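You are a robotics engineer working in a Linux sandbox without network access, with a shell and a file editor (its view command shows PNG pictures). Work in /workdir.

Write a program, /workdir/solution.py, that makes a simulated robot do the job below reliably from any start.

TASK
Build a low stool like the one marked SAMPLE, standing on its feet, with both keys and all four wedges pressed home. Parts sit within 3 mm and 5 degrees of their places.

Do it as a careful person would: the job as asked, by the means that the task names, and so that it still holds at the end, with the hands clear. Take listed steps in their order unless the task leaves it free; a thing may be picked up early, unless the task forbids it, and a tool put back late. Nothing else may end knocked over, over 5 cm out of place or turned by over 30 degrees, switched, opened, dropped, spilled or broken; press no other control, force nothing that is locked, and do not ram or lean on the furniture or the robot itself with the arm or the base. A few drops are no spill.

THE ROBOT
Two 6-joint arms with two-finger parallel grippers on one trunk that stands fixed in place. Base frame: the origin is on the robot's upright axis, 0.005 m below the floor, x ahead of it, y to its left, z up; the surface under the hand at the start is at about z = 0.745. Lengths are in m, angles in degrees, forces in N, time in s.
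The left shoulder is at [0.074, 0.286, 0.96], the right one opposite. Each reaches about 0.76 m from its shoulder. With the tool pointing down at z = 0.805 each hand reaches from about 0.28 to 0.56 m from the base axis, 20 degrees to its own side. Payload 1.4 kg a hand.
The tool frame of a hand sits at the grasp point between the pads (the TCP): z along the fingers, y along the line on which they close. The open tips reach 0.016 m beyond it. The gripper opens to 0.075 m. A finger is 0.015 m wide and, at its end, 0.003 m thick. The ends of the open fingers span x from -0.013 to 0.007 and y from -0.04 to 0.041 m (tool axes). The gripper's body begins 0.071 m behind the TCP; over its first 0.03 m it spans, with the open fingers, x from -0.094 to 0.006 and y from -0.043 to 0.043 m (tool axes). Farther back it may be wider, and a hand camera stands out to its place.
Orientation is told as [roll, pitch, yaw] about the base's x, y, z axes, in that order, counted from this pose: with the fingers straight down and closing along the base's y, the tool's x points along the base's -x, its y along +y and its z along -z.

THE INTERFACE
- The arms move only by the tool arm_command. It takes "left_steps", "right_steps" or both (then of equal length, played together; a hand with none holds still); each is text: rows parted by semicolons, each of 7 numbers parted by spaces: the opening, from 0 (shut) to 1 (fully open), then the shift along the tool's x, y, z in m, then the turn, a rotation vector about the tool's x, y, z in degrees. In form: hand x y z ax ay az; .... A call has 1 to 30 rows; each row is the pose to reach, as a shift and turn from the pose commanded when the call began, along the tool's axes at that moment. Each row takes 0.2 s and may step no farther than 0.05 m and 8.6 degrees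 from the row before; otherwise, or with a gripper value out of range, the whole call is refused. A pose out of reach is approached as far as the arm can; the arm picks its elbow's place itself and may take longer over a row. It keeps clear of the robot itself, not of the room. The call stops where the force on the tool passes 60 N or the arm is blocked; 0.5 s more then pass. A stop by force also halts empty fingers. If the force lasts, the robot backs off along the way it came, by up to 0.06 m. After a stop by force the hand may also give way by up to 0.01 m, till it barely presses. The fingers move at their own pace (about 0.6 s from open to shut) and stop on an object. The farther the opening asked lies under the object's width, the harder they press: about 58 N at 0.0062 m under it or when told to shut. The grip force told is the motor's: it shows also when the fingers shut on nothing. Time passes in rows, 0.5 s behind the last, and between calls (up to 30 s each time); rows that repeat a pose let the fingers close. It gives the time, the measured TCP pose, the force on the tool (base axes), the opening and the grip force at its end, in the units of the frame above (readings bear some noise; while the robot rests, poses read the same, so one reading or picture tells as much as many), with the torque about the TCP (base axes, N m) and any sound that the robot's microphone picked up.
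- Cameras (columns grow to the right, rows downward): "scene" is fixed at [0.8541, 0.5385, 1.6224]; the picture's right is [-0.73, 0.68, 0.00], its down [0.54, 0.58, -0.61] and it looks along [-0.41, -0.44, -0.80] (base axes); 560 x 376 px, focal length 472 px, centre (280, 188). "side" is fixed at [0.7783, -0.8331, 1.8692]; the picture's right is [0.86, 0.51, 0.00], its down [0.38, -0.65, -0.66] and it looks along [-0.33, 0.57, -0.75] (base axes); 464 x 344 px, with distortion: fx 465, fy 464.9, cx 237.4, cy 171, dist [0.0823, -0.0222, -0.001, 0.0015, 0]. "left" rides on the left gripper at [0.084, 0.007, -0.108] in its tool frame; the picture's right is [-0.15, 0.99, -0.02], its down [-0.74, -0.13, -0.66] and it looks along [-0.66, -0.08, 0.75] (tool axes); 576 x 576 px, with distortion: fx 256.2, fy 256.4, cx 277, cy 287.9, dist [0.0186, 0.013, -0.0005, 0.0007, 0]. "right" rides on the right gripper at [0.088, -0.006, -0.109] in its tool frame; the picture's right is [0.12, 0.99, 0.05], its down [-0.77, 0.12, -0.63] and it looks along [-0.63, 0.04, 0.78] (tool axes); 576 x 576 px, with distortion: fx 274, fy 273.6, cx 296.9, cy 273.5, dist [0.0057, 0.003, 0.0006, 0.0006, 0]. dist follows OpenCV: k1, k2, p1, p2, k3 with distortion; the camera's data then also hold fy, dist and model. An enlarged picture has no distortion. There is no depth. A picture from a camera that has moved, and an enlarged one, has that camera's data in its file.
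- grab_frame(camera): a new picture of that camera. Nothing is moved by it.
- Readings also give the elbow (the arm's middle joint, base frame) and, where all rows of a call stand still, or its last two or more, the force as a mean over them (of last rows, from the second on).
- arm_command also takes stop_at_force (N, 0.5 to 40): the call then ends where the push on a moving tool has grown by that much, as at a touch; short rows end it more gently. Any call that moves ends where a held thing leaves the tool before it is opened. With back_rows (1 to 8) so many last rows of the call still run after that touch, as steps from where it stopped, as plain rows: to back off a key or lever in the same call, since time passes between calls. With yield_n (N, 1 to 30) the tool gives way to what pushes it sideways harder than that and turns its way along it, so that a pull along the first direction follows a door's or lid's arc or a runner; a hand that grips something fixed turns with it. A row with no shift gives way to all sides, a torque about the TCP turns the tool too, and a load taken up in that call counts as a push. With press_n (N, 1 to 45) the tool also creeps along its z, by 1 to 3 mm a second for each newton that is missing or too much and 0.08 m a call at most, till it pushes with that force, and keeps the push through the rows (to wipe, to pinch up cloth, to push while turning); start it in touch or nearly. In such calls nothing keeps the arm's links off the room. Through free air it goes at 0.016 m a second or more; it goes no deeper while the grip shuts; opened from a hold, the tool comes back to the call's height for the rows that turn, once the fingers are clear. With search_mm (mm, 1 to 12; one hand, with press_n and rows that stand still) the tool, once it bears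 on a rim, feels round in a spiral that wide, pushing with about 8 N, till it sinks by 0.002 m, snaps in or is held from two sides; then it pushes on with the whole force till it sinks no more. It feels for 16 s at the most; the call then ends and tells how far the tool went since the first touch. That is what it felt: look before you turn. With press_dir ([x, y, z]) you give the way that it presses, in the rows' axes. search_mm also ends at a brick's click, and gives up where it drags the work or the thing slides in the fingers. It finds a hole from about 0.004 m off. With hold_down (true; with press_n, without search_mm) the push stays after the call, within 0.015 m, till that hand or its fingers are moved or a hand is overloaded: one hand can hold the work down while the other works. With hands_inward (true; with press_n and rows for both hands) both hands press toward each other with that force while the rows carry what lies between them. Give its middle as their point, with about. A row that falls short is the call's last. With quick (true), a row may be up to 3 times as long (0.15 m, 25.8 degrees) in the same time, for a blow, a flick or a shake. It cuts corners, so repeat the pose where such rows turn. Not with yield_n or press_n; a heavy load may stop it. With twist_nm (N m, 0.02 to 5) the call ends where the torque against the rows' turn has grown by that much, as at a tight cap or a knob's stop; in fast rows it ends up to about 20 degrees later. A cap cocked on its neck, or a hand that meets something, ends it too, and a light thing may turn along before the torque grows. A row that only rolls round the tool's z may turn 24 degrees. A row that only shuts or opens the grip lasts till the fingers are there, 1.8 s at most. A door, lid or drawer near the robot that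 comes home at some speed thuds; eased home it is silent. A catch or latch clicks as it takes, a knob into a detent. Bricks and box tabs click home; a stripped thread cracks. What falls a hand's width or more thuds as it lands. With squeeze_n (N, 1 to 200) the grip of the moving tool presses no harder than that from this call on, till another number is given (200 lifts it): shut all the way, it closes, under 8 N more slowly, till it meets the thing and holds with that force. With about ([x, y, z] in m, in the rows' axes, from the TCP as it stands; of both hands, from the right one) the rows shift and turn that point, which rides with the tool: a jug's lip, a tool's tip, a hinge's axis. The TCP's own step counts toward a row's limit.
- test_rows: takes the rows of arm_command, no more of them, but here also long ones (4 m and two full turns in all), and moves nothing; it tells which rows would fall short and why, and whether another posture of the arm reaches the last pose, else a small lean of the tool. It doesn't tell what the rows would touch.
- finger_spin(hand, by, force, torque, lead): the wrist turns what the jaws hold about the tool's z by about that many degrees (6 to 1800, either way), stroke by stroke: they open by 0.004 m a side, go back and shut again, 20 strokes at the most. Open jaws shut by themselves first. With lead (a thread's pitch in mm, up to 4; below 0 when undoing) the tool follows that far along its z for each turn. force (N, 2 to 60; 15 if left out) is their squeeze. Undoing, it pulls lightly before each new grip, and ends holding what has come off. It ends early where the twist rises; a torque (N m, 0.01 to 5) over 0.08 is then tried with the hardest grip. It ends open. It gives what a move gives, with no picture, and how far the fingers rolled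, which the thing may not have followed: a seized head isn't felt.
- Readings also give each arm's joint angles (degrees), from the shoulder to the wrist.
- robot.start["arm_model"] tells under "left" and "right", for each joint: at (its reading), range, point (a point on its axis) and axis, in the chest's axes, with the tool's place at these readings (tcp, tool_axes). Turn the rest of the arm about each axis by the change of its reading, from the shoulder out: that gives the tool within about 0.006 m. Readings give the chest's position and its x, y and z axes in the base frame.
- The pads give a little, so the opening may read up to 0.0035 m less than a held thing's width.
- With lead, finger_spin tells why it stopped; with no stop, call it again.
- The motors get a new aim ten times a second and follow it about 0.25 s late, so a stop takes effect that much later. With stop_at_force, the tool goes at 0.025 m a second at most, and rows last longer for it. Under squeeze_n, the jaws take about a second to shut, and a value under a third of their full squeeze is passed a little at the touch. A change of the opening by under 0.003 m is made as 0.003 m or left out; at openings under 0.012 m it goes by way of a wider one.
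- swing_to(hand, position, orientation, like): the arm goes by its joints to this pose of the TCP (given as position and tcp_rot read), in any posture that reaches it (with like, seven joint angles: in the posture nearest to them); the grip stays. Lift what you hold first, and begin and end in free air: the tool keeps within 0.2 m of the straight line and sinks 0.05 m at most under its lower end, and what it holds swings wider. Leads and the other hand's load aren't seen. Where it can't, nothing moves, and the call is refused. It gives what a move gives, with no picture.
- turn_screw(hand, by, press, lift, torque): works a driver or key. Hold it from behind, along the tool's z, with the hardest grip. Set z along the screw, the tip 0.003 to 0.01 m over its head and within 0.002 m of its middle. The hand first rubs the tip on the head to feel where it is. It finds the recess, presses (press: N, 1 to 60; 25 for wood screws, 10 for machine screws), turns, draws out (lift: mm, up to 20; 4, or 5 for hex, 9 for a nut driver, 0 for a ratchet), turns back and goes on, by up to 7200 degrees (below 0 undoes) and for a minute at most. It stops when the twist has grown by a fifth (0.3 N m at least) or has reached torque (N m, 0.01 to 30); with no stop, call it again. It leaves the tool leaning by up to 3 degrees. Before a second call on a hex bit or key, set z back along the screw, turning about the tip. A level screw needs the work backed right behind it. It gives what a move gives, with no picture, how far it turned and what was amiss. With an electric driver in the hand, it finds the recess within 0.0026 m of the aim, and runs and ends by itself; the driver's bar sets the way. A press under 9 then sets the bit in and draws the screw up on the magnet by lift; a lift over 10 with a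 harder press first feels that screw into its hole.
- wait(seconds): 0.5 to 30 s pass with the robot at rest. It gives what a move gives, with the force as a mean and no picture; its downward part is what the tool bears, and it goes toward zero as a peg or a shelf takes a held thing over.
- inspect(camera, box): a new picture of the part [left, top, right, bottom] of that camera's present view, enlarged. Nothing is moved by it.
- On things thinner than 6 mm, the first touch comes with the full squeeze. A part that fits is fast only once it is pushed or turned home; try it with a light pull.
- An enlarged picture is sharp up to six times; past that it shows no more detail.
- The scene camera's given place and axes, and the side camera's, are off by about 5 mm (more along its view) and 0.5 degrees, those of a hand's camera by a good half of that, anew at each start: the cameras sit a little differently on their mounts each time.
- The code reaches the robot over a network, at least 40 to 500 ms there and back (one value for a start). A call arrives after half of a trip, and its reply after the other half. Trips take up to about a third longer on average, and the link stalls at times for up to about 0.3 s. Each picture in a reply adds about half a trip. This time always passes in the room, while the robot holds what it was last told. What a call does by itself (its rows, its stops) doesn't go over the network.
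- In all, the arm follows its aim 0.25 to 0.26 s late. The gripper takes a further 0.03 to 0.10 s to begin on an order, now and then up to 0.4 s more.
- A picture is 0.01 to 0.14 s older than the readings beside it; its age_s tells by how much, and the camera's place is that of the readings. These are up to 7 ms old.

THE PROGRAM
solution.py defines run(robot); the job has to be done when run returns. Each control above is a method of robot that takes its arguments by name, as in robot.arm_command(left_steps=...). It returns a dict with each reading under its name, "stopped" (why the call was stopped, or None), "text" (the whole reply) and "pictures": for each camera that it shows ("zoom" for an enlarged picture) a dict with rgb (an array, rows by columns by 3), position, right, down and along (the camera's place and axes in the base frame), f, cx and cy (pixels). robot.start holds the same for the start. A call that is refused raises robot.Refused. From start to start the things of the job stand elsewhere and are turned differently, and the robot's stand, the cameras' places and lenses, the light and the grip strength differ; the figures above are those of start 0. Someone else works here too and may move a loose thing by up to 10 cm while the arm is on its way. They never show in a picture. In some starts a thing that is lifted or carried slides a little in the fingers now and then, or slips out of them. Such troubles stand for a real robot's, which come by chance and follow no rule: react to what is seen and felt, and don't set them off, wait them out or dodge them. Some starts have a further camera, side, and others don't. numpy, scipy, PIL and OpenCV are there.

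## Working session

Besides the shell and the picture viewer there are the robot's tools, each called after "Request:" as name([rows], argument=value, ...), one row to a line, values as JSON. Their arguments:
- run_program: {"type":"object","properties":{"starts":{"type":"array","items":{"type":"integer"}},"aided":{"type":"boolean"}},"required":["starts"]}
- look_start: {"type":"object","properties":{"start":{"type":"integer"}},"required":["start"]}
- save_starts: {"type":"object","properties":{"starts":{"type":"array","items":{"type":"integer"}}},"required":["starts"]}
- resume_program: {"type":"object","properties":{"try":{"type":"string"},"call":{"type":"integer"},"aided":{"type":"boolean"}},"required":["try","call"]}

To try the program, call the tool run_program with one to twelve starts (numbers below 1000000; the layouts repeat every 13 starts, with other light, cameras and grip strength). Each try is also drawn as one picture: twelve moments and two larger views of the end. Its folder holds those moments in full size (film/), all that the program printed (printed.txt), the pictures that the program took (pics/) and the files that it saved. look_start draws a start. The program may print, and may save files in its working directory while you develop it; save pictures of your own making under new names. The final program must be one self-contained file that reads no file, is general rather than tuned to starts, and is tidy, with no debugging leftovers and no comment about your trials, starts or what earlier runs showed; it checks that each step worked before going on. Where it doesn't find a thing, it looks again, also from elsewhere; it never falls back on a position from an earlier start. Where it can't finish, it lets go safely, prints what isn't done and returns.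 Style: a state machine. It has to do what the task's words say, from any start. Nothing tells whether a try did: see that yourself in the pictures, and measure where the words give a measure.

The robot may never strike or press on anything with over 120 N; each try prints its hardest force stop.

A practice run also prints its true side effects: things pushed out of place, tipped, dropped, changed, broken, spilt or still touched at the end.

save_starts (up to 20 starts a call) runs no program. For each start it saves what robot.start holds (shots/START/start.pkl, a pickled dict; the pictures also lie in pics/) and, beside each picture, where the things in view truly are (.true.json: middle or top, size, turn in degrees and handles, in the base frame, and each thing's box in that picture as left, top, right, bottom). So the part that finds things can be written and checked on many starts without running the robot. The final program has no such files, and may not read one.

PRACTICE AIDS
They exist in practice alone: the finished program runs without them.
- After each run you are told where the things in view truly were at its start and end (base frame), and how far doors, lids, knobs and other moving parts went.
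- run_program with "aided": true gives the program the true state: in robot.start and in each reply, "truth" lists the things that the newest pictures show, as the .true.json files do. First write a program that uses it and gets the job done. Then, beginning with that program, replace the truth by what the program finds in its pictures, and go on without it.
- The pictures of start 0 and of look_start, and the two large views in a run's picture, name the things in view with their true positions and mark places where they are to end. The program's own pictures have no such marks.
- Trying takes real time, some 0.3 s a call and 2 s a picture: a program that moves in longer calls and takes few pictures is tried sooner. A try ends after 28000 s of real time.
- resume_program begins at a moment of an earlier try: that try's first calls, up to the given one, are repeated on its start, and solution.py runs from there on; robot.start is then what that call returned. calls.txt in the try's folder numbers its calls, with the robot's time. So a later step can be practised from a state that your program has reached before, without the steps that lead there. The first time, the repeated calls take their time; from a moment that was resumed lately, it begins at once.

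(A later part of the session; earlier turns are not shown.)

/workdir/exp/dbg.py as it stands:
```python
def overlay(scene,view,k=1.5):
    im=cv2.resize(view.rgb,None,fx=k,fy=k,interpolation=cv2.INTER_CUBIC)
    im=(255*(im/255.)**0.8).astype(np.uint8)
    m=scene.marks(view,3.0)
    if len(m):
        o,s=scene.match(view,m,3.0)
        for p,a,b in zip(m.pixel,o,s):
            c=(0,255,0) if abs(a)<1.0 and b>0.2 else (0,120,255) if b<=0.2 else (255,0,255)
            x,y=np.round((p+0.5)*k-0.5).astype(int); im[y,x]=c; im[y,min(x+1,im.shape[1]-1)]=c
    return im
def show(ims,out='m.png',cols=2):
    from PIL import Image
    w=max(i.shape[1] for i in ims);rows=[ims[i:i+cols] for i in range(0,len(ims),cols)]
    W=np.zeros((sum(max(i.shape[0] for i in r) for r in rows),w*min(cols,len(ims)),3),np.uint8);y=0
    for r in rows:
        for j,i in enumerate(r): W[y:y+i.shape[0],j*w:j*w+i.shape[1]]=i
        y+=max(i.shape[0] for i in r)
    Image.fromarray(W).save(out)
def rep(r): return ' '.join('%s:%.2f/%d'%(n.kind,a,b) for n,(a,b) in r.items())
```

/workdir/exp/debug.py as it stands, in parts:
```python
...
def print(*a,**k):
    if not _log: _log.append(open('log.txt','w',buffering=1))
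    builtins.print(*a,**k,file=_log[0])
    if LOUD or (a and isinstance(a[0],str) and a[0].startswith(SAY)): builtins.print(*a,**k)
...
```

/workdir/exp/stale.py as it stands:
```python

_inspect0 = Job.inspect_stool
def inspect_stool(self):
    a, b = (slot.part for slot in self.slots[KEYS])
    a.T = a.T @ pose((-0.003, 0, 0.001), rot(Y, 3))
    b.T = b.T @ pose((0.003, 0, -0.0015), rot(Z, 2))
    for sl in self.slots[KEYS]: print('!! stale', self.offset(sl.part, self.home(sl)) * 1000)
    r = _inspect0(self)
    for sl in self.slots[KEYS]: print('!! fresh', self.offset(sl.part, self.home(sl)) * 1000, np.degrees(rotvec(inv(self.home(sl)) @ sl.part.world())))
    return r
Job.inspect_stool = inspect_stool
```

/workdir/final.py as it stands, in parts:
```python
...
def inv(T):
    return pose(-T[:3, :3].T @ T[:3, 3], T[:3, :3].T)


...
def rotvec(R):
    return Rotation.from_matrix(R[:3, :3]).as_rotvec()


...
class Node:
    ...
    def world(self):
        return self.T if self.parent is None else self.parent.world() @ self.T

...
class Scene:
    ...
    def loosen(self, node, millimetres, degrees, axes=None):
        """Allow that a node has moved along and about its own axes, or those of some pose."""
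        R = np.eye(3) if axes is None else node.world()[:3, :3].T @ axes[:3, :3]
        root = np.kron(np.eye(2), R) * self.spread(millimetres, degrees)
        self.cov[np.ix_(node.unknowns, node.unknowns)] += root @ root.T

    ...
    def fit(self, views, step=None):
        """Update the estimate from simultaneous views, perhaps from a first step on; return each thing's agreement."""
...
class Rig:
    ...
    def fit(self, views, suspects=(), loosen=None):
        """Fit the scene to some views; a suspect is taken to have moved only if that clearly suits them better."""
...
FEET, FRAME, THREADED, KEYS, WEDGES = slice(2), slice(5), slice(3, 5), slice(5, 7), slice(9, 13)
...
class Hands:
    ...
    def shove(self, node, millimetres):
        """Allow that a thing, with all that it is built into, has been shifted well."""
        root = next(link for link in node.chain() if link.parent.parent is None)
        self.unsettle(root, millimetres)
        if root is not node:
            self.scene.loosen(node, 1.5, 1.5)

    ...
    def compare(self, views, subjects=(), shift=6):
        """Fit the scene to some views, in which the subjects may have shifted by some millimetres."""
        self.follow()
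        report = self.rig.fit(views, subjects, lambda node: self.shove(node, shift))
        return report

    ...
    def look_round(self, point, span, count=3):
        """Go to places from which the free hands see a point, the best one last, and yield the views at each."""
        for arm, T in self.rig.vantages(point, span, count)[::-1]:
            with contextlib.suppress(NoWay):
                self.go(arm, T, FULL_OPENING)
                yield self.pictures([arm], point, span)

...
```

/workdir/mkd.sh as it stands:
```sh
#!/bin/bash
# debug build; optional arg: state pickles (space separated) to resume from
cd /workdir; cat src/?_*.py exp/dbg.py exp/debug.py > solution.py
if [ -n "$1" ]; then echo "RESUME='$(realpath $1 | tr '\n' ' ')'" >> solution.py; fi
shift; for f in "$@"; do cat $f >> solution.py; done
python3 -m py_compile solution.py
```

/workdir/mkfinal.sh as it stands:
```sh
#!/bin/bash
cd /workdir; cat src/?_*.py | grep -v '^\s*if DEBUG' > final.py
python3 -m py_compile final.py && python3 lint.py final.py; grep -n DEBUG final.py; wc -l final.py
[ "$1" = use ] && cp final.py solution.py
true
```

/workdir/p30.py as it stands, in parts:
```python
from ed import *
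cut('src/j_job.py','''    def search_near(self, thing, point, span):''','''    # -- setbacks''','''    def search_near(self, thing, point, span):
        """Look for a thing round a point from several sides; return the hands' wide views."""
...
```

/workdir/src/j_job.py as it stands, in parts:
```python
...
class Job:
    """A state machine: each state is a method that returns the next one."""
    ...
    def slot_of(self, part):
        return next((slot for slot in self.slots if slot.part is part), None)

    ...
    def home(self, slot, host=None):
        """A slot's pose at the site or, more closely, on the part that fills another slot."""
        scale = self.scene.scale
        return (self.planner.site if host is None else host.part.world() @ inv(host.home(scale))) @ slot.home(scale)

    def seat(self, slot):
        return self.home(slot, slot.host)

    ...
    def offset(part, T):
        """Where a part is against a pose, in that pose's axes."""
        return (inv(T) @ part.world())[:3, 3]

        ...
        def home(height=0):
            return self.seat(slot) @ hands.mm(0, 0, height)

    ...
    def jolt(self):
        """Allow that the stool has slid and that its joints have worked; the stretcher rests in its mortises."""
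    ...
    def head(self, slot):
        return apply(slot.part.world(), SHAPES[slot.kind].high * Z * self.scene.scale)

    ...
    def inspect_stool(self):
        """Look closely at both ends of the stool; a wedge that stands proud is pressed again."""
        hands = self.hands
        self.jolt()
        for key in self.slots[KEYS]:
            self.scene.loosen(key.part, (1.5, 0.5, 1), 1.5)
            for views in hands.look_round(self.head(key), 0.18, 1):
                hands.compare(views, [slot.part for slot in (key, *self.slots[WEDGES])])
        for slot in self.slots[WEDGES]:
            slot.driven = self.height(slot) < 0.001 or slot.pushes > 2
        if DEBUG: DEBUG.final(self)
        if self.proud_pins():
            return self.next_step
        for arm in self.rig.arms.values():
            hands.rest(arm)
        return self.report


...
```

```bash
cd /workdir && awk '/STATE start_pin call 452/{p=1} /STATE lay_board/{p=0} p' runs/105_start121/log.txt | grep -v "sink left" | cut -c1-250 | head -70; sed -n 276,330p src/d_vision.py
```

```text
STATE start_pin call 452 real 690 cpu 87 scale 0.947 floor 742.5
  look 110 [458] RRcs key 0.96/116 e[-0.3 -0.3  0. ] z103.0 t4 | stretcher 0.88/252 e[ 0.1  0.2 -0.1] z53.0 t0  r:chi1/0.4mm   low: 
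  look 111 [463] RRcs key 0.94/64 e[0.2 0.3 0.5] z92.0 t6 | stretcher 0.97/261 e[0.  0.4 0. ] z53.0 t0  r:chi5/1.3mm   low: 
   lined up 5 ease 9 [-0.1 -2.2  4.9] [-6.6 -3.3 -0.9]
   slid [-2.2  0.9 -2.3] [ 2.  -2.1  8.9]
   straight [-1.8  0.4 -4.6] [ 4.3 -0.7  8. ]
   seen [-3.4  0.7 -2.6]
  look 112 [472] RRcs stretcher 0.97/369 e[ 0.3 -0.2  0.1] z53.0 t0 | key 0.90/56 e[ 0.4  0.3 -0. ] z85.0 t5  r:chi2/1.1mm   low: 
   seen [-1.7  0.1 -2.6]
   MOVED key in stool 0.64->0.82/134 [4. 3. 0.] [ 2.9 -1.4  0.9] shoved
  look 113 [488] RRcs key 0.82/146 e[0.2 0.2 0.4] z82.0 t3  r:chi1/0.5mm   low: foot:0.24/199 end:0.28/604 end:0.08/10
   pin [ 7.  -0.2 26.5] [-1.9 -1.5  0.3]
STATE next_step call 488 real 781 cpu 93 scale 0.947 floor 742.5
  look 114 [490] cs     low: foot:0.52/20
STATE drive_key call 490 real 783 cpu 94 scale 0.947 floor 742.5
 PLAN key left at [0.  2.6 7.7] close x tilt 24 to [444.5  24.4 858.3] -81
  look 115 [493] L key 0.95/24 e[0.2 0.2 0.4] z82.0 t3  l:chi1/0.4mm   low: foot:0.01/32
  look 116 [513] LLcs key 0.99/107 e[-0.4 -0.   0.3] z61.0 t2  l:chi0/0.3mm   low: 
   pin [ 4.3 -0.8  5.7] [-1.6 -1.6  0.3]
  look 117 [521] LLcs key 0.95/125 e[ 0.1 -0.1 -0.1] z61.0 t3  l:chi2/0.4mm   low: 
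   pin [ 4.3 -0.6  5.2] [-2.  -1.4  0.2]
STATE square_key call 522 real 841 cpu 96 scale 0.947 floor 742.6
 PLAN end left at [0. 0. 0.] close x tilt 16 to [440.   32.7 856.4] -81
  look 118 [524] L end 0.93/72 e[-0.2  0.2  0.2] z6.0 t0  l:chi2/1.1mm   low: 
  look 119 [532] LLcs key 1.00/99 e[ 0.3 -0.2 -0.3] z61.0 t2 | end 0.94/553 e[-0.1  0.   0.3] z6.0 t0  l:chi2/0.8mm   low: 
   pin [ 4.2 -0.5  5. ] [-1.9 -1.5  0.2]
STATE next_step call 532 real 855 cpu 97 scale 0.947 floor 742.4
  look 120 [534] cs     low: 
STATE drive_key call 534 real 857 cpu 98 scale 0.947 floor 742.4
 PLAN key left at [0.  2.6 7.7] close x tilt 24 to [443.4  22.9 857.9] -81
  look 121 [536] L key 0.98/16 e[ 0.3 -0.2 -0.4] z61.0 t2  l:chi1/0.4mm   low: 
  look 122 [558] LLcs key 0.97/130 e[-0.2  0.7  0.2] z60.0 t3  l:chi2/0.4mm   low: 
   pin [ 3.6 -0.4  4.7] [-1.9 -1.5  0. ]
  look 123 [566] LLcs key 0.97/129 e[-0.1  0.6  0.3] z60.0 t3  l:chi1/0.6mm   low: 
   pin [ 3.4 -0.3  4.7] [-1.8 -1.4 -0. ]
  look 124 [574] LLcs key 0.96/127 e[-0.   0.6  0.3] z60.0 t3  l:chi2/0.5mm   low: 
   pin [ 1.5 -0.2  4.5] [-1.6 -1.6 -0.1]
  look 125 [582] LLcs key 0.98/127 e[0.  0.5 0.2] z60.0 t3  l:chi2/1.0mm   low: 
   pin [ 1.2 -0.2  4.5] [-1.6 -1.5 -0.1]
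  look 126 [590] LLcs key 0.98/128 e[0.  0.6 0.1] z60.0 t3  l:chi1/0.7mm   low: 
   pin [ 1.2 -0.3  4.4] [-1.7 -1.5 -0.1]
  look 127 [598] LLcs key 0.98/127 e[-0.   0.6 -0. ] z60.0 t3  l:chi2/0.7mm   low: 
   pin [ 1.2 -0.3  4.3] [-1.6 -1.5 -0. ]
   stirred
  look 128 [610] LLcs key 0.98/121 e[-0.2 -0.1 -0.2] z58.0 t3  l:chi2/0.8mm   low: 
   pin [ 0.9 -0.4  2.1] [-1.5 -1.1  0.1]
  look 129 [618] LLcs key 0.98/116 e[-0.4  0.2 -0.2] z57.0 t3  l:chi2/0.6mm   low: 
   pin [ 0.6 -0.4  1. ] [-1.2 -0.9  0.2]
  look 130 [626] LLcs key 0.95/114 e[-0.4  0.2  0.6] z57.0 t3  l:chi2/0.6mm   low: 
   pin [ 0.7 -0.4  0.8] [-1.1 -0.9  0.2]
  look 131 [634] LLcs key 0.95/117 e[-0.3  0.2  0.4] z56.0 t3  l:chi2/0.6mm   low: 
   pin [ 0.6 -0.3  0.6] [-1.  -0.8  0.2]
  look 132 [642] LLcs key 0.96/116 e[-0.3  0.3  0.3] z56.0 t3  l:chi3/1.0mm   low: 
   pin [ 0.7 -0.3  0.5] [-1.  -0.9  0.2]
  look 133 [650] LLcs key 0.97/115 e[-0.3  0.3  0.2] z56.0 t3  l:chi2/0.9mm   low: 
   pin [ 0.6 -0.3  0.4] [-1.  -0.8  0.2]
  look 134 [658] LLcs key 0.96/113 e[-0.3  0.3  0.2] z56.0 t3  l:chi1/0.3mm   low: 
   pin [ 0.7 -0.2  0.4] [-1.  -0.8  0.2]
STATE next_step call 659 real 1016 cpu 109 scale 0.947 floor 742.4
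  look 135 [661] cs     low: 
STATE fetch_part call 661 real 1017 cpu 109 scale 0.947 floor 742.4
 PLAN board left at [ 0.   0.  11.1] close y tilt 16 to [393.9 127.  869.3] -80
  look 136 [663] L board 0.97/162 e[ 0.3 -0.6 -0.1] z0.0 t0  l:chi3/1.2mm   low: 
  look 137 [665] L board 0.99/190 e[ 0.2 -0.7 -0.1] z0.0 t0  l:chi2/0.7mm   low: 
  look 138 [669] L board 0.99/193 e[-0.2 -0.2 -0.3] z43.0 t0  l:chi1/0.6mm   low: 
STATE next_step call 669 real 1026 cpu 110 scale 0.947 floor 742.4
  look 139 [671] cs     low: 
    def search(self, sights, cov):
        """The step of the unknowns, within their covariance, that lays each view's marks best on its picture."""
        sights = [(view, m[np.unique(np.linspace(0, len(m) - 1, 260).astype(int))]) for view, m in sights if len(m)]
        if not sights:
            return np.zeros(len(cov))
        across = np.vstack([m.across for _, m in sights])
        variances, axes = np.linalg.eigh(cov)
        root = axes * np.sqrt(np.maximum(variances, 0))
        _, gains, modes = np.linalg.svd(across @ root / math.sqrt(len(across)), full_matrices=False)
        count = min(6, int(np.sum(gains > 0.5)))
        if count == 0 or gains[0] < 0.9:
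            return np.zeros(len(cov))
        gains, basis = gains[:count], root @ modes[:count].T
        flows = [(m.flow @ basis).reshape(-1, count).T.astype(np.float32) for _, m in sights]

        def rate(guesses, blur):
            scores = [self._scores(view, m, (guesses.astype(np.float32) @ flow).reshape(len(guesses), -1, 2), blur)
                      for (view, m), flow in zip(sights, flows)]
            far = np.linalg.norm(guesses, axis=1)
            return sum(scores) / len(across) - 0.003 * far ** 2 - 0.03 * np.maximum(far - 3.5, 0) ** 2

        blur = 1.5
        while np.prod(2 * np.round(2.8 * gains / (1.3 * blur)) + 1) > 3000:
            blur *= 2
        reaches = np.round(2.8 * gains / (1.3 * blur)).astype(int)
        grid = np.array(list(itertools.product(*[range(-r, r + 1) for r in reaches])), float)
        order = np.argsort(-rate(grid * 1.3 * blur / gains, blur))
        seeds = []
        for cell in grid[order[:60]]:
            if len(seeds) < 4 and all(np.abs(cell - other).max() > 1 for other in seeds):
                seeds.append(cell)
        guesses = np.array(seeds + [np.zeros(count)]) * 1.3 * blur / gains
        moves = np.vstack([np.zeros(count), np.eye(count), -np.eye(count)]) / gains
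        while True:
            for stride in (0.8, 0.8, 0.8, 0.4, 0.4, 0.4):
                tried = guesses[:, None] + moves * stride * blur
                rates = rate(tried.reshape(-1, count), blur).reshape(len(guesses), -1)
                gain = np.maximum(rates - rates[:, :1], 0)
                merged = guesses + (gain / np.maximum(gain.max(1, keepdims=True), 1e-9)) @ moves * stride * blur
                tried = np.concatenate([tried, merged[:, None]], axis=1)
                rates = np.column_stack([rates, rate(merged, blur)])
                guesses = tried[np.arange(len(guesses)), rates.argmax(1)]
            if blur <= 1.5:
                return basis @ guesses[rates.max(1).argmax()]
            blur /= 2

    def seek(self, views, node):
        """Search for one thing in all views together, everything else staying where it is."""
        marks, own = [self.marks(view) for view in views], np.isin(np.arange(len(self.cov)), node.unknowns)
        sights = [(view, m[m.owner == self.nodes.index(node)]) for view, m in zip(views, marks)]
        return self.search(sights, self.cov * np.outer(own, own))

    # -- fine fit ------------------------------------------------------------

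    @staticmethod
```

```bash
cd /workdir && python3 - <<'E'
def rep(old,new):
    global s
    assert s.count(old)==1,old
    s=s.replace(old,new)
p='src/j_job.py'; s=open(p).read()
rep('''        hands = self.hands
        self.jolt()
        for key in self.slots[KEYS]:
            self.scene.loosen(key.part, (1.5, 0.5, 1), 1.5)
            for views in hands.look_round(self.head(key), 0.18, 1):
                hands.compare(views, [slot.part for slot in (key, *self.slots[WEDGES])])
''','''        hands = self.hands

        def measure_anew(pin):
            pin.T = inv(pin.parent.world()) @ self.seat(self.slot_of(pin))
            hands.shove(pin, 6)

        self.jolt()
        for key in self.slots[KEYS]:
            self.scene.loosen(key.part, (1.5, 0.5, 1), 1.5)
            for views in hands.look_round(self.head(key), 0.18, 1):
                self.rig.fit(views, [slot.part for slot in (key, *self.slots[WEDGES])], measure_anew)
''')
open(p,'w').write(s)
E
./mkd.sh runs/105_start121/state_948.pkl exp/stale.py
```

```text
(no output)
```

Request:
resume_program(try="105_start121", call=948, aided=true)

```text
start 121: the program ran to its end; ended at 1516 s after 15 calls; force stops 0; side effects: none; picture: runs/107_start121/film.png
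truly, at the start (base frame, m): stool stretcher middle [0.63, 0.028, 0.763], turned -162.0 degrees; stool end middle [0.637, -0.086, 0.816], turned -77.0 degrees; stool foot middle [0.438, 0.346, 0.754], turned 0.0 degrees; seat board middle [0.516, 0.183, 0.751], turned 0.0 degrees; tusk key middle [0.516, -0.144, 0.777], turned -77.0 degrees; stool end middle [0.654, -0.16, 0.816], turned -77.0 degrees; stool foot middle [0.404, 0.596, 0.754], turned -36.0 degrees; seat board middle [0.438, 0.502, 0.751], turned 26.0 degrees; tusk key middle [0.528, -0.199, 0.777], turned -77.0 degrees; tenon wedge middle [0.455, -0.112, 0.767], turned -77.0 degrees; tenon wedge middle [0.465, -0.156, 0.767], turned -77.0 degrees; tenon wedge middle [0.475, -0.201, 0.767], turned -77.0 degrees; tenon wedge middle [0.485, -0.245, 0.767], turned -77.0 degrees
truly, at the end (base frame, m): stool stretcher middle [0.426, 0.131, 0.816], turned -80.0 degrees; stool end middle [0.41, 0.22, 0.818], turned -80.0 degrees; stool foot middle [0.44, 0.043, 0.754], turned -80.0 degrees; seat board middle [0.457, 0.136, 0.878], turned -80.0 degrees; tusk key middle [0.408, 0.236, 0.829], turned -80.0 degrees; stool end middle [0.44, 0.043, 0.818], turned -80.0 degrees; stool foot middle [0.41, 0.221, 0.754], turned -80.0 degrees; seat board middle [0.394, 0.126, 0.878], turned -80.0 degrees; tusk key middle [0.444, 0.027, 0.829], turned 100.0 degrees; tenon wedge middle [0.379, 0.214, 0.891], turned -81.0 degrees; tenon wedge middle [0.409, 0.037, 0.89], turned -80.0 degrees; tenon wedge middle [0.442, 0.225, 0.891], turned -81.0 degrees; tenon wedge middle [0.472, 0.048, 0.89], turned -81.0 degrees
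!! stale [-3.6  0.3  0.7]
!! stale [ 3.7 -0.4 -1.3]
!! fresh [-1.4  0.2 -0.1] [0.1 1.9 0.1]
!! fresh [ 0.7  0.1 -0.1] [-0.5 -1.   0.3]
Done: the stool is built.
```

```bash
cd /workdir && cat > exp/proud.py <<'E'

_inspect0 = Job.inspect_stool
def inspect_stool(self):
    for sl, dz in zip(self.slots[KEYS], (-5, 4.5)): sl.place[2] += dz
    r = _inspect0(self)
    for sl in self.slots[KEYS]: print('!! fresh', self.offset(sl.part, self.home(sl)) * 1000, np.degrees(rotvec(inv(self.home(sl)) @ sl.part.world())))
    return r
Job.inspect_stool = inspect_stool
E
./mkd.sh runs/105_start121/state_948.pkl exp/proud.py
```

```text
(no output)
```

Request:
resume_program(try="105_start121", call=948, aided=true)

```text
start 121: the program ran to its end; ended at 1516 s after 15 calls; force stops 0; side effects: none; picture: runs/108_start121/film.png
truly, at the start (base frame, m): stool stretcher middle [0.63, 0.028, 0.763], turned -162.0 degrees; stool end middle [0.637, -0.086, 0.816], turned -77.0 degrees; stool foot middle [0.438, 0.346, 0.754], turned 0.0 degrees; seat board middle [0.516, 0.183, 0.751], turned 0.0 degrees; tusk key middle [0.516, -0.144, 0.777], turned -77.0 degrees; stool end middle [0.654, -0.16, 0.816], turned -77.0 degrees; stool foot middle [0.404, 0.596, 0.754], turned -36.0 degrees; seat board middle [0.438, 0.502, 0.751], turned 26.0 degrees; tusk key middle [0.528, -0.199, 0.777], turned -77.0 degrees; tenon wedge middle [0.455, -0.112, 0.767], turned -77.0 degrees; tenon wedge middle [0.465, -0.156, 0.767], turned -77.0 degrees; tenon wedge middle [0.475, -0.201, 0.767], turned -77.0 degrees; tenon wedge middle [0.485, -0.245, 0.767], turned -77.0 degrees
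truly, at the end (base frame, m): stool stretcher middle [0.426, 0.131, 0.816], turned -80.0 degrees; stool end middle [0.41, 0.22, 0.818], turned -80.0 degrees; stool foot middle [0.44, 0.043, 0.754], turned -80.0 degrees; seat board middle [0.457, 0.136, 0.878], turned -80.0 degrees; tusk key middle [0.408, 0.236, 0.829], turned -80.0 degrees; stool end middle [0.44, 0.043, 0.818], turned -80.0 degrees; stool foot middle [0.41, 0.221, 0.754], turned -80.0 degrees; seat board middle [0.394, 0.126, 0.878], turned -80.0 degrees; tusk key middle [0.444, 0.027, 0.829], turned 100.0 degrees; tenon wedge middle [0.379, 0.214, 0.891], turned -81.0 degrees; tenon wedge middle [0.409, 0.037, 0.89], turned -80.0 degrees; tenon wedge middle [0.442, 0.225, 0.891], turned -81.0 degrees; tenon wedge middle [0.472, 0.048, 0.89], turned -81.0 degrees
!! fresh [-0.8  0.3  4.7] [0.3 1.5 0.1]
!! fresh [ 1.7 -0.2 -4. ] [-0.5 -1.1  0.3]
Not done; not in its place: key, key.
```

```bash
cd /workdir && rm -rf src_v15; cp -r src src_v15; ./mkfinal.sh use; cp solution.py solution_v15.py; awk 'length>120{print FILENAME": "FNR}' solution.py; grep -n "[^_]open(\|pickle\|DEBUG\|truth\|RESUME" solution.py; diff solution_v14.py solution.py; grep -n "print(" solution.py
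```

```text
3550 final.py
3528a3529,3533
> 
>         def measure_anew(pin):
>             pin.T = inv(pin.parent.world()) @ self.seat(self.slot_of(pin))
>             hands.shove(pin, 6)
> 
3530a3536
>             self.scene.loosen(key.part, (1.5, 0.5, 1), 1.5)
3532c3538
<                 hands.compare(views, [slot.part for slot in self.slots[WEDGES]])
---
>                 self.rig.fit(views, [slot.part for slot in (key, *self.slots[WEDGES])], measure_anew)
2119:    def footprint(self, kind, T):
2126:        return plan_gaps(self.footprint(kind, T), T[None], [self.zone_solid()])[0] < 0.012
2179:        spots, outline = flat_poses(x, y, self.rig.floor(), yaw) @ lie, self.footprint(kind, T)
2304:                        & (self.on_bench(self.footprint(kind, start), spots) > 0))
2332:        others, outline, arms = self.waiting(self.slots[0], layout, part), self.footprint(kind, start), rig.free_arms()
2686:                print("Setback in %s: %s" % (state.__name__, setback))
2954:                print("Setback in letting go: %s" % setback)
2968:        print("Not done; %s." % "; ".join(lines) if lines else "Done: the stool is built.")
```

Request:
run_program(starts=[125,126,127,128,129,130,131,132,133,134,135,136])

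```text
start 125: the program ran to its end; ended at 1157 s after 843 calls; force stops 0; side effects: none; picture: runs/109_start125/film.png
truly, at the start (base frame, m): stool stretcher middle [0.503, 0.099, 0.756], turned 1.0 degrees; stool end middle [0.613, -0.252, 0.808], turned -86.0 degrees; stool foot middle [0.543, -0.023, 0.747], turned -147.0 degrees; seat board middle [0.621, 0.526, 0.744], turned -153.0 degrees; tusk key middle [0.484, -0.29, 0.769], turned -86.0 degrees; stool end middle [0.618, -0.327, 0.808], turned -86.0 degrees; stool foot middle [0.437, 0.168, 0.747], turned 99.0 degrees; seat board middle [0.496, 0.314, 0.744], turned -145.0 degrees; tusk key middle [0.487, -0.346, 0.769], turned -86.0 degrees; tenon wedge middle [0.429, -0.25, 0.76], turned -86.0 degrees; tenon wedge middle [0.432, -0.295, 0.76], turned -86.0 degrees; tenon wedge middle [0.435, -0.339, 0.76], turned -86.0 degrees; tenon wedge middle [0.439, -0.384, 0.76], turned -86.0 degrees
truly, at the end (base frame, m): stool stretcher middle [0.441, -0.034, 0.808], turned 92.0 degrees; stool end middle [0.438, 0.055, 0.81], turned -88.0 degrees; stool foot middle [0.438, 0.056, 0.747], turned -88.0 degrees; seat board middle [0.473, -0.033, 0.869], turned 92.0 degrees; tusk key middle [0.438, 0.071, 0.82], turned 92.0 degrees; stool end middle [0.445, -0.123, 0.81], turned -88.0 degrees; stool foot middle [0.445, -0.123, 0.747], turned 92.0 degrees; seat board middle [0.41, -0.035, 0.869], turned 92.0 degrees; tusk key middle [0.445, -0.139, 0.821], turned 91.0 degrees; tenon wedge middle [0.406, 0.053, 0.882], turned -88.0 degrees; tenon wedge middle [0.47, 0.056, 0.882], turned -87.0 degrees; tenon wedge middle [0.413, -0.124, 0.881], turned -88.0 degrees;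 tenon wedge middle [0.477, -0.122, 0.881], turned -88.0 degrees
Done: the stool is built.

start 126: the program ran to its end; ended at 1121 s after 951 calls; force stops 0; side effects: none; picture: runs/109_start126/film.png
truly, at the start (base frame, m): stool stretcher middle [0.499, -0.057, 0.756], turned 94.0 degrees; stool end middle [0.617, -0.261, 0.808], turned -86.0 degrees; stool foot middle [0.632, 0.052, 0.746], turned -91.0 degrees; seat board middle [0.513, 0.24, 0.743], turned 12.0 degrees; tusk key middle [0.488, -0.298, 0.769], turned -86.0 degrees; stool end middle [0.622, -0.336, 0.808], turned -86.0 degrees; stool foot middle [0.519, 0.443, 0.746], turned -89.0 degrees; seat board middle [0.504, 0.338, 0.743], turned 0.0 degrees; tusk key middle [0.492, -0.355, 0.769], turned -86.0 degrees; tenon wedge middle [0.433, -0.258, 0.759], turned -86.0 degrees; tenon wedge middle [0.436, -0.303, 0.759], turned -86.0 degrees; tenon wedge middle [0.439, -0.348, 0.759], turned -86.0 degrees; tenon wedge middle [0.442, -0.393, 0.759], turned -86.0 degrees
truly, at the end (base frame, m): stool stretcher middle [0.436, -0.045, 0.808], turned 93.0 degrees; stool end middle [0.431, 0.044, 0.81], turned -87.0 degrees; stool foot middle [0.441, -0.134, 0.746], turned -87.0 degrees; seat board middle [0.468, -0.043, 0.869], turned -87.0 degrees; tusk key middle [0.43, 0.06, 0.82], turned 93.0 degrees; stool end middle [0.441, -0.134, 0.81], turned -87.0 degrees; stool foot middle [0.431, 0.044, 0.746], turned -87.0 degrees; seat board middle [0.404, -0.047, 0.869], turned -87.0 degrees; tusk key middle [0.442, -0.15, 0.82], turned 92.0 degrees; tenon wedge middle [0.399, 0.042, 0.882], turned -87.0 degrees; tenon wedge middle [0.463, 0.046, 0.882], turned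 -87.0 degrees; tenon wedge middle [0.41, -0.136, 0.882], turned -87.0 degrees; tenon wedge middle [0.473, -0.132, 0.882], turned -87.0 degrees
Setback in fit_stretcher: stopped in row 7 (right hand): the held thing left the tool; the commanded pose is now the measured one
Done: the stool is built.

start 127: the program ran to its end; ended at 1473 s after 1026 calls; force stops 0; side effects: none; picture: runs/109_start127/film.png
truly, at the start (base frame, m): stool stretcher middle [0.677, -0.047, 0.77], turned -178.0 degrees; stool end middle [0.603, -0.165, 0.822], turned -83.0 degrees; stool foot middle [0.489, 0.077, 0.76], turned 97.0 degrees; seat board middle [0.437, 0.258, 0.758], turned 31.0 degrees; tusk key middle [0.476, -0.21, 0.783], turned -83.0 degrees; stool end middle [0.612, -0.24, 0.822], turned -83.0 degrees; stool foot middle [0.543, 0.604, 0.76], turned 161.0 degrees; seat board middle [0.549, 0.447, 0.758], turned -156.0 degrees; tusk key middle [0.483, -0.266, 0.783], turned -83.0 degrees; tenon wedge middle [0.42, -0.172, 0.774], turned -83.0 degrees; tenon wedge middle [0.425, -0.217, 0.774], turned -83.0 degrees; tenon wedge middle [0.43, -0.262, 0.774], turned -83.0 degrees; tenon wedge middle [0.436, -0.306, 0.774], turned -83.0 degrees
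truly, at the end (base frame, m): stool stretcher middle [0.426, 0.002, 0.822], turned -80.0 degrees; stool end middle [0.41, 0.09, 0.824], turned -80.0 degrees; stool foot middle [0.411, 0.09, 0.76], turned 100.0 degrees; seat board middle [0.395, -0.003, 0.883], turned -80.0 degrees; tusk key middle [0.408, 0.106, 0.835], turned -80.0 degrees; stool end middle [0.442, -0.086, 0.824], turned -80.0 degrees; stool foot middle [0.442, -0.086, 0.76], turned 100.0 degrees; seat board middle [0.458, 0.008, 0.883], turned 100.0 degrees; tusk key middle [0.444, -0.101, 0.834], turned -80.0 degrees; tenon wedge middle [0.379, 0.084, 0.896], turned -80.0 degrees; tenon wedge middle [0.442, 0.095, 0.896], turned -80.0 degrees; tenon wedge middle [0.41, -0.091, 0.896], turned -81.0 degrees; tenon wedge middle [0.473, -0.08, 0.896], turned -80.0 degrees
Setback in clear_site: the board isn't where it should be
Setback in lay_board: stopped in row 4 (left hand): the held thing left the tool; the commanded pose is now the measured one
Not done; not in its place: key.

start 128: the program ran to its end; ended at 1427 s after 976 calls; force stops 0; side effects: none; picture: runs/109_start128/film.png
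truly, at the start (base frame, m): stool stretcher middle [0.477, -0.211, 0.766], turned 86.0 degrees; stool end middle [0.511, -0.432, 0.82], turned -99.0 degrees; stool foot middle [0.599, -0.16, 0.757], turned -30.0 degrees; seat board middle [0.527, 0.081, 0.754], turned -23.0 degrees; tusk key middle [0.377, -0.44, 0.78], turned -99.0 degrees; stool end middle [0.499, -0.508, 0.82], turned -99.0 degrees; stool foot middle [0.63, 0.293, 0.757], turned -147.0 degrees; seat board middle [0.537, 0.191, 0.754], turned -14.0 degrees; tusk key middle [0.368, -0.498, 0.78], turned -99.0 degrees; tenon wedge middle [0.331, -0.387, 0.77], turned -99.0 degrees; tenon wedge middle [0.324, -0.433, 0.77], turned -99.0 degrees; tenon wedge middle [0.317, -0.479, 0.77], turned -99.0 degrees; tenon wedge middle [0.31, -0.525, 0.77], turned -99.0 degrees
truly, at the end (base frame, m): stool stretcher middle [0.397, -0.165, 0.82], turned 80.0 degrees; stool end middle [0.412, -0.075, 0.822], turned -99.0 degrees; stool foot middle [0.382, -0.256, 0.757], turned -99.0 degrees; seat board middle [0.429, -0.171, 0.883], turned -100.0 degrees; tusk key middle [0.415, -0.059, 0.832], turned 81.0 degrees; stool end middle [0.381, -0.256, 0.822], turned 81.0 degrees; stool foot middle [0.412, -0.075, 0.757], turned -99.0 degrees; seat board middle [0.364, -0.16, 0.883], turned -100.0 degrees; tusk key middle [0.379, -0.272, 0.833], turned -100.0 degrees; tenon wedge middle [0.38, -0.07, 0.896], turned -100.0 degrees; tenon wedge middle [0.445, -0.08, 0.896], turned -99.0 degrees; tenon wedge middle [0.349, -0.251, 0.896], turned -100.0 degrees; tenon wedge middle [0.414, -0.261, 0.896], turned -98.0 degrees
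Setback in clear_site: stopped in row 19 (left hand): the held thing left the tool; the commanded pose is now the measured one
Setback in recover: stopped in row 1 (left hand): the held thing left the tool; the commanded pose is now the measured one
Setback in clear_site: stopped in row 6 (right hand): the held thing left the tool; the commanded pose is now the measured one
Setback in clear_site: the foot isn't where it should be
Done: the stool is built.

start 129: the program ran to its end; ended at 1452 s after 1065 calls; force stops 0; side effects: none; picture: runs/109_start129/film.png
truly, at the start (base frame, m): stool stretcher middle [0.467, -0.015, 0.752], turned -82.0 degrees; stool end middle [0.596, -0.25, 0.806], turned -93.0 degrees; stool foot middle [0.582, 0.08, 0.742], turned 60.0 degrees; seat board middle [0.535, 0.237, 0.739], turned -10.0 degrees; tusk key middle [0.464, -0.272, 0.765], turned -93.0 degrees; stool end middle [0.592, -0.327, 0.806], turned -93.0 degrees; stool foot middle [0.572, 0.483, 0.742], turned -81.0 degrees; seat board middle [0.549, 0.358, 0.739], turned -3.0 degrees; tusk key middle [0.461, -0.33, 0.765], turned -93.0 degrees; tenon wedge middle [0.413, -0.224, 0.756], turned -93.0 degrees; tenon wedge middle [0.411, -0.271, 0.756], turned -93.0 degrees; tenon wedge middle [0.408, -0.317, 0.756], turned -93.0 degrees; tenon wedge middle [0.406, -0.363, 0.756], turned -93.0 degrees
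truly, at the end (base frame, m): stool stretcher middle [0.454, -0.044, 0.806], turned -90.0 degrees; stool end middle [0.453, 0.048, 0.808], turned -90.0 degrees; stool foot middle [0.454, -0.136, 0.742], turned 90.0 degrees; seat board middle [0.421, -0.044, 0.869], turned -90.0 degrees; tusk key middle [0.454, 0.065, 0.819], turned -90.0 degrees; stool end middle [0.454, -0.136, 0.808], turned -90.0 degrees; stool foot middle [0.453, 0.049, 0.742], turned -90.0 degrees; seat board middle [0.486, -0.044, 0.869], turned -90.0 degrees; tusk key middle [0.454, -0.153, 0.819], turned 90.0 degrees; tenon wedge middle [0.42, 0.048, 0.882], turned -90.0 degrees; tenon wedge middle [0.486, 0.047, 0.882], turned -90.0 degrees; tenon wedge middle [0.421, -0.136, 0.882], turned -91.0 degrees; tenon wedge middle [0.487, -0.136, 0.882], turned -91.0 degrees
Setback in drive_key: the key isn't where it should be
Done: the stool is built.

start 130: the program ran to its end; ended at 439 s after 292 calls; force stops 0; side effects: none; picture: runs/109_start130/film.png
truly, at the start (base frame, m): stool stretcher middle [0.498, -0.254, 0.767], turned 179.0 degrees; stool end middle [0.473, -0.36, 0.822], turned -96.0 degrees; stool foot middle [0.365, 0.092, 0.757], turned -158.0 degrees; seat board middle [0.44, -0.083, 0.754], turned 40.0 degrees; tusk key middle [0.34, -0.376, 0.78], turned -96.0 degrees; stool end middle [0.465, -0.439, 0.822], turned -96.0 degrees; stool foot middle [0.546, 0.133, 0.757], turned 173.0 degrees; seat board middle [0.358, 0.399, 0.754], turned 81.0 degrees; tusk key middle [0.334, -0.435, 0.78], turned -96.0 degrees; tenon wedge middle [0.291, -0.324, 0.771], turned -96.0 degrees; tenon wedge middle [0.286, -0.371, 0.771], turned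 -96.0 degrees; tenon wedge middle [0.281, -0.418, 0.771], turned -96.0 degrees; tenon wedge middle [0.276, -0.466, 0.771], turned -96.0 degrees
truly, at the end (base frame, m): stool stretcher middle [0.595, -0.275, 0.767], turned 179.0 degrees; stool end middle [0.473, -0.36, 0.822], turned -96.0 degrees; stool foot middle [0.365, 0.092, 0.757], turned -158.0 degrees; seat board middle [0.44, -0.083, 0.754], turned 40.0 degrees; tusk key middle [0.34, -0.376, 0.78], turned -96.0 degrees; stool end middle [0.465, -0.439, 0.822], turned -96.0 degrees; stool foot middle [0.546, 0.133, 0.757], turned 173.0 degrees; seat board middle [0.358, 0.399, 0.754], turned 81.0 degrees; tusk key middle [0.334, -0.435, 0.78], turned -96.0 degrees; tenon wedge middle [0.291, -0.324, 0.771], turned -96.0 degrees; tenon wedge middle [0.286, -0.371, 0.771], turned -96.0 degrees; tenon wedge middle [0.281, -0.418, 0.771], turned -96.0 degrees; tenon wedge middle [0.276, -0.466, 0.771], turned -96.0 degrees
Setback in search: the key rack can't be found
Setback in choose_site: there is no place to build the stool
Setback in choose_site: there is no place to build the stool
Setback in choose_site: there is no place to build the stool
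Setback in choose_site: there is no place to build the stool
Setback in choose_site: there is no place to build the stool
Setback in choose_site: there is no place to build the stool
Setback in choose_site: there is no place to build the stool
Setback in choose_site: there is no place to build the stool
Setback in choose_site: there is no place to build the stool
Setback in choose_site: there is no place to build the stool
Setback in choose_site: there is no place to build the stool
Setback in choose_site: there is no place to build the stool
Setback in choose_site: there is no place to build the stool
Setback in choose_site: there is no place to build the stool
Setback in choose_site: there is no place to build the stool
Setback in choose_site: there is no place to build the stool
Not done; not built in: foot, foot, end, stretcher, end, key, key, board, board, wedge, wedge, wedge, wedge.

start 131: the program ran to its end; ended at 1234 s after 928 calls; force stops 0; side effects: none; picture: runs/109_start131/film.png
truly, at the start (base frame, m): stool stretcher middle [0.504, -0.264, 0.759], turned -7.0 degrees; stool end middle [0.541, -0.368, 0.812], turned -95.0 degrees; stool foot middle [0.591, -0.017, 0.75], turned 129.0 degrees; seat board middle [0.538, 0.144, 0.747], turned 3.0 degrees; tusk key middle [0.407, -0.385, 0.772], turned -95.0 degrees; stool end middle [0.534, -0.443, 0.812], turned -95.0 degrees; stool foot middle [0.631, 0.421, 0.75], turned 98.0 degrees; seat board middle [0.588, 0.245, 0.747], turned 165.0 degrees; tusk key middle [0.402, -0.441, 0.772], turned -95.0 degrees; tenon wedge middle [0.36, -0.336, 0.763], turned -95.0 degrees; tenon wedge middle [0.356, -0.381, 0.763], turned -95.0 degrees; tenon wedge middle [0.351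, -0.426, 0.763], turned -95.0 degrees; tenon wedge middle [0.347, -0.471, 0.763], turned -95.0 degrees
truly, at the end (base frame, m): stool stretcher middle [0.429, -0.112, 0.811], turned 88.0 degrees; stool end middle [0.432, -0.023, 0.814], turned -92.0 degrees; stool foot middle [0.432, -0.023, 0.75], turned 88.0 degrees; seat board middle [0.397, -0.111, 0.873], turned -92.0 degrees; tusk key middle [0.432, -0.006, 0.824], turned 88.0 degrees; stool end middle [0.426, -0.202, 0.814], turned 88.0 degrees; stool foot middle [0.426, -0.202, 0.75], turned 88.0 degrees; seat board middle [0.461, -0.113, 0.873], turned 88.0 degrees; tusk key middle [0.426, -0.218, 0.824], turned 88.0 degrees; tenon wedge middle [0.4, -0.022, 0.886], turned -93.0 degrees; tenon wedge middle [0.464, -0.024, 0.886], turned -91.0 degrees; tenon wedge middle [0.394, -0.201, 0.886], turned -92.0 degrees; tenon wedge middle [0.458, -0.203, 0.886], turned -92.0 degrees
Setback in clear_site: stopped in row 20 (right hand): the held thing left the tool; the commanded pose is now the measured one
Done: the stool is built.

start 132: the program ran to its end; ended at 965 s after 775 calls; force stops 0; side effects: none; picture: runs/109_start132/film.png
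truly, at the start (base frame, m): stool stretcher middle [0.605, 0.14, 0.758], turned -99.0 degrees; stool end middle [0.622, -0.1, 0.81], turned -83.0 degrees; stool foot middle [0.477, 0.062, 0.748], turned 9.0 degrees; seat board middle [0.53, 0.407, 0.746], turned 35.0 degrees; tusk key middle [0.495, -0.144, 0.771], turned -83.0 degrees; stool end middle [0.631, -0.173, 0.81], turned -83.0 degrees; stool foot middle [0.385, 0.656, 0.748], turned -111.0 degrees; seat board middle [0.493, 0.553, 0.746], turned 12.0 degrees; tusk key middle [0.501, -0.2, 0.771], turned -83.0 degrees; tenon wedge middle [0.439, -0.107, 0.761], turned -83.0 degrees; tenon wedge middle [0.444, -0.152, 0.761], turned -83.0 degrees; tenon wedge middle [0.449, -0.196, 0.761], turned -83.0 degrees; tenon wedge middle [0.455, -0.24, 0.761], turned -83.0 degrees
truly, at the end (base frame, m): stool stretcher middle [0.442, 0.063, 0.809], turned 101.0 degrees; stool end middle [0.426, 0.15, 0.811], turned -79.0 degrees; stool foot middle [0.425, 0.15, 0.748], turned 101.0 degrees; seat board middle [0.411, 0.057, 0.87], turned -79.0 degrees; tusk key middle [0.423, 0.166, 0.822], turned -79.0 degrees; stool end middle [0.458, -0.023, 0.811], turned -80.0 degrees; stool foot middle [0.458, -0.023, 0.748], turned -80.0 degrees; seat board middle [0.473, 0.069, 0.87], turned -79.0 degrees; tusk key middle [0.461, -0.039, 0.821], turned -79.0 degrees; tenon wedge middle [0.395, 0.144, 0.882], turned -79.0 degrees; tenon wedge middle [0.457, 0.156, 0.882], turned -79.0 degrees; tenon wedge middle [0.427, -0.029, 0.882], turned -80.0 degrees; tenon wedge middle [0.489, -0.017, 0.882], turned -79.0 degrees
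Done: the stool is built.

start 133: the program ran to its end; ended at 1148 s after 925 calls; force stops 0; side effects: none; picture: runs/109_start133/film.png
truly, at the start (base frame, m): stool stretcher middle [0.446, 0.048, 0.755], turned -151.0 degrees; stool end middle [0.485, -0.203, 0.808], turned -94.0 degrees; stool foot middle [0.546, 0.198, 0.745], turned -137.0 degrees; seat board middle [0.441, 0.336, 0.743], turned -4.0 degrees; tusk key middle [0.352, -0.223, 0.768], turned -94.0 degrees; stool end middle [0.48, -0.279, 0.808], turned -94.0 degrees; stool foot middle [0.512, 0.515, 0.745], turned 66.0 degrees; seat board middle [0.441, 0.434, 0.743], turned 174.0 degrees; tusk key middle [0.349, -0.281, 0.768], turned -94.0 degrees; tenon wedge middle [0.303, -0.175, 0.759], turned -94.0 degrees; tenon wedge middle [0.3, -0.221, 0.759], turned -94.0 degrees; tenon wedge middle [0.297, -0.267, 0.759], turned -94.0 degrees; tenon wedge middle [0.294, -0.312, 0.759], turned -94.0 degrees; sample stool middle [0.774, 0.16, 0.817], turned -111.0 degrees
truly, at the end (base frame, m): stool stretcher middle [0.349, -0.004, 0.808], turned -87.0 degrees; stool end middle [0.343, 0.087, 0.81], turned -87.0 degrees; stool foot middle [0.354, -0.095, 0.745], turned -87.0 degrees; seat board middle [0.316, -0.006, 0.87], turned -87.0 degrees; tusk key middle [0.342, 0.103, 0.821], turned -86.0 degrees; stool end middle [0.354, -0.094, 0.81], turned -87.0 degrees; stool foot middle [0.344, 0.087, 0.745], turned 93.0 degrees; seat board middle [0.381, -0.002, 0.87], turned 93.0 degrees; tusk key middle [0.355, -0.11, 0.821], turned -86.0 degrees; tenon wedge middle [0.311, 0.085, 0.883], turned -87.0 degrees; tenon wedge middle [0.376, 0.088, 0.883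], turned -87.0 degrees; tenon wedge middle [0.322, -0.096, 0.883], turned -88.0 degrees; tenon wedge middle [0.386, -0.092, 0.883], turned -86.0 degrees
Done: the stool is built.

start 134: the program ran to its end; ended at 1311 s after 907 calls; force stops 0; side effects: none; picture: runs/109_start134/film.png
truly, at the start (base frame, m): stool stretcher middle [0.63, 0.028, 0.763], turned -162.0 degrees; stool end middle [0.637, -0.086, 0.816], turned -77.0 degrees; stool foot middle [0.438, 0.346, 0.754], turned 0.0 degrees; seat board middle [0.516, 0.183, 0.751], turned 0.0 degrees; tusk key middle [0.516, -0.144, 0.777], turned -77.0 degrees; stool end middle [0.654, -0.16, 0.816], turned -77.0 degrees; stool foot middle [0.404, 0.596, 0.754], turned -36.0 degrees; seat board middle [0.438, 0.502, 0.751], turned 26.0 degrees; tusk key middle [0.528, -0.199, 0.777], turned -77.0 degrees; tenon wedge middle [0.455, -0.112, 0.767], turned -77.0 degrees; tenon wedge middle [0.465, -0.156, 0.767], turned -77.0 degrees; tenon wedge middle [0.475, -0.201, 0.767], turned -77.0 degrees; tenon wedge middle [0.485, -0.245, 0.767], turned -77.0 degrees
truly, at the end (base frame, m): stool stretcher middle [0.431, 0.113, 0.816], turned -83.0 degrees; stool end middle [0.42, 0.202, 0.818], turned -83.0 degrees; stool foot middle [0.441, 0.024, 0.754], turned -82.0 degrees; seat board middle [0.463, 0.117, 0.878], turned -83.0 degrees; tusk key middle [0.418, 0.218, 0.829], turned -83.0 degrees; stool end middle [0.441, 0.023, 0.818], turned -83.0 degrees; stool foot middle [0.42, 0.203, 0.754], turned -83.0 degrees; seat board middle [0.399, 0.109, 0.878], turned -83.0 degrees; tusk key middle [0.444, 0.008, 0.828], turned 97.0 degrees; tenon wedge middle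 [0.388, 0.198, 0.89], turned -82.0 degrees; tenon wedge middle [0.409, 0.019, 0.89], turned -83.0 degrees; tenon wedge middle [0.452, 0.206, 0.89], turned -82.0 degrees; tenon wedge middle [0.473, 0.028, 0.89], turned -82.0 degrees
Done: the stool is built.

start 135: the program ran to its end; ended at 1110 s after 948 calls; force stops 0; side effects: none; picture: runs/109_start135/film.png
truly, at the start (base frame, m): stool stretcher middle [0.44, -0.108, 0.757], turned -17.0 degrees; stool end middle [0.493, -0.332, 0.81], turned -97.0 degrees; stool foot middle [0.463, 0.048, 0.748], turned 77.0 degrees; seat board middle [0.459, 0.22, 0.745], turned -4.0 degrees; tusk key middle [0.359, -0.345, 0.77], turned -97.0 degrees; stool end middle [0.484, -0.406, 0.81], turned -97.0 degrees; stool foot middle [0.369, 0.403, 0.748], turned -16.0 degrees; seat board middle [0.542, 0.289, 0.745], turned -3.0 degrees; tusk key middle [0.352, -0.401, 0.77], turned -97.0 degrees; tenon wedge middle [0.313, -0.295, 0.761], turned -97.0 degrees; tenon wedge middle [0.307, -0.34, 0.761], turned -97.0 degrees; tenon wedge middle [0.302, -0.384, 0.761], turned -97.0 degrees; tenon wedge middle [0.297, -0.429, 0.761], turned -97.0 degrees
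truly, at the end (base frame, m): stool stretcher middle [0.384, -0.105, 0.809], turned 91.0 degrees; stool end middle [0.382, -0.016, 0.812], turned -89.0 degrees; stool foot middle [0.386, -0.195, 0.748], turned 91.0 degrees; seat board middle [0.352, -0.106, 0.871], turned -89.0 degrees; tusk key middle [0.382, 0.0, 0.821], turned -89.0 degrees; stool end middle [0.386, -0.195, 0.812], turned 91.0 degrees; stool foot middle [0.382, -0.015, 0.748], turned -89.0 degrees; seat board middle [0.416, -0.105, 0.871], turned -89.0 degrees; tusk key middle [0.386, -0.211, 0.822], turned -89.0 degrees; tenon wedge middle [0.35, -0.017, 0.883], turned -89.0 degrees; tenon wedge middle [0.414, -0.016, 0.883], turned -89.0 degrees; tenon wedge middle [0.354, -0.196, 0.883], turned -90.0 degrees; tenon wedge middle [0.418, -0.195, 0.883], turned -88.0 degrees
Setback in clear_site: the foot isn't where it should be
Done: the stool is built.

start 136: the program ran to its end; ended at 1219 s after 911 calls; force stops 0; side effects: none; picture: runs/109_start136/film.png
truly, at the start (base frame, m): stool stretcher middle [0.457, -0.335, 0.76], turned -17.0 degrees; stool end middle [0.434, -0.446, 0.814], turned -102.0 degrees; stool foot middle [0.495, -0.199, 0.75], turned 16.0 degrees; seat board middle [0.472, 0.014, 0.747], turned -7.0 degrees; tusk key middle [0.3, -0.449, 0.773], turned -102.0 degrees; stool end middle [0.419, -0.522, 0.814], turned -102.0 degrees; stool foot middle [0.532, 0.315, 0.75], turned 1.0 degrees; seat board middle [0.57, 0.122, 0.747], turned -11.0 degrees; tusk key middle [0.289, -0.505, 0.773], turned -102.0 degrees; tenon wedge middle [0.257, -0.393, 0.764], turned -102.0 degrees; tenon wedge middle [0.248, -0.439, 0.764],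 turned -102.0 degrees; tenon wedge middle [0.239, -0.484, 0.764], turned -102.0 degrees; tenon wedge middle [0.229, -0.53, 0.764], turned -102.0 degrees
truly, at the end (base frame, m): stool stretcher middle [0.373, -0.132, 0.814], turned 81.0 degrees; stool end middle [0.388, -0.041, 0.816], turned -99.0 degrees; stool foot middle [0.388, -0.04, 0.75], turned 81.0 degrees; seat board middle [0.405, -0.137, 0.877], turned 81.0 degrees; tusk key middle [0.391, -0.025, 0.827], turned 81.0 degrees; stool end middle [0.358, -0.222, 0.816], turned 80.0 degrees; stool foot middle [0.358, -0.222, 0.75], turned -100.0 degrees; seat board middle [0.341, -0.126, 0.877], turned -99.0 degrees; tusk key middle [0.355, -0.238, 0.826], turned 80.0 degrees; tenon wedge middle [0.355, -0.036, 0.89], turned 81.0 degrees; tenon wedge middle [0.42, -0.046, 0.89], turned 81.0 degrees; tenon wedge middle [0.326, -0.217, 0.889], turned -100.0 degrees; tenon wedge middle [0.39, -0.228, 0.889], turned -99.0 degrees
Done: the stool is built.
```

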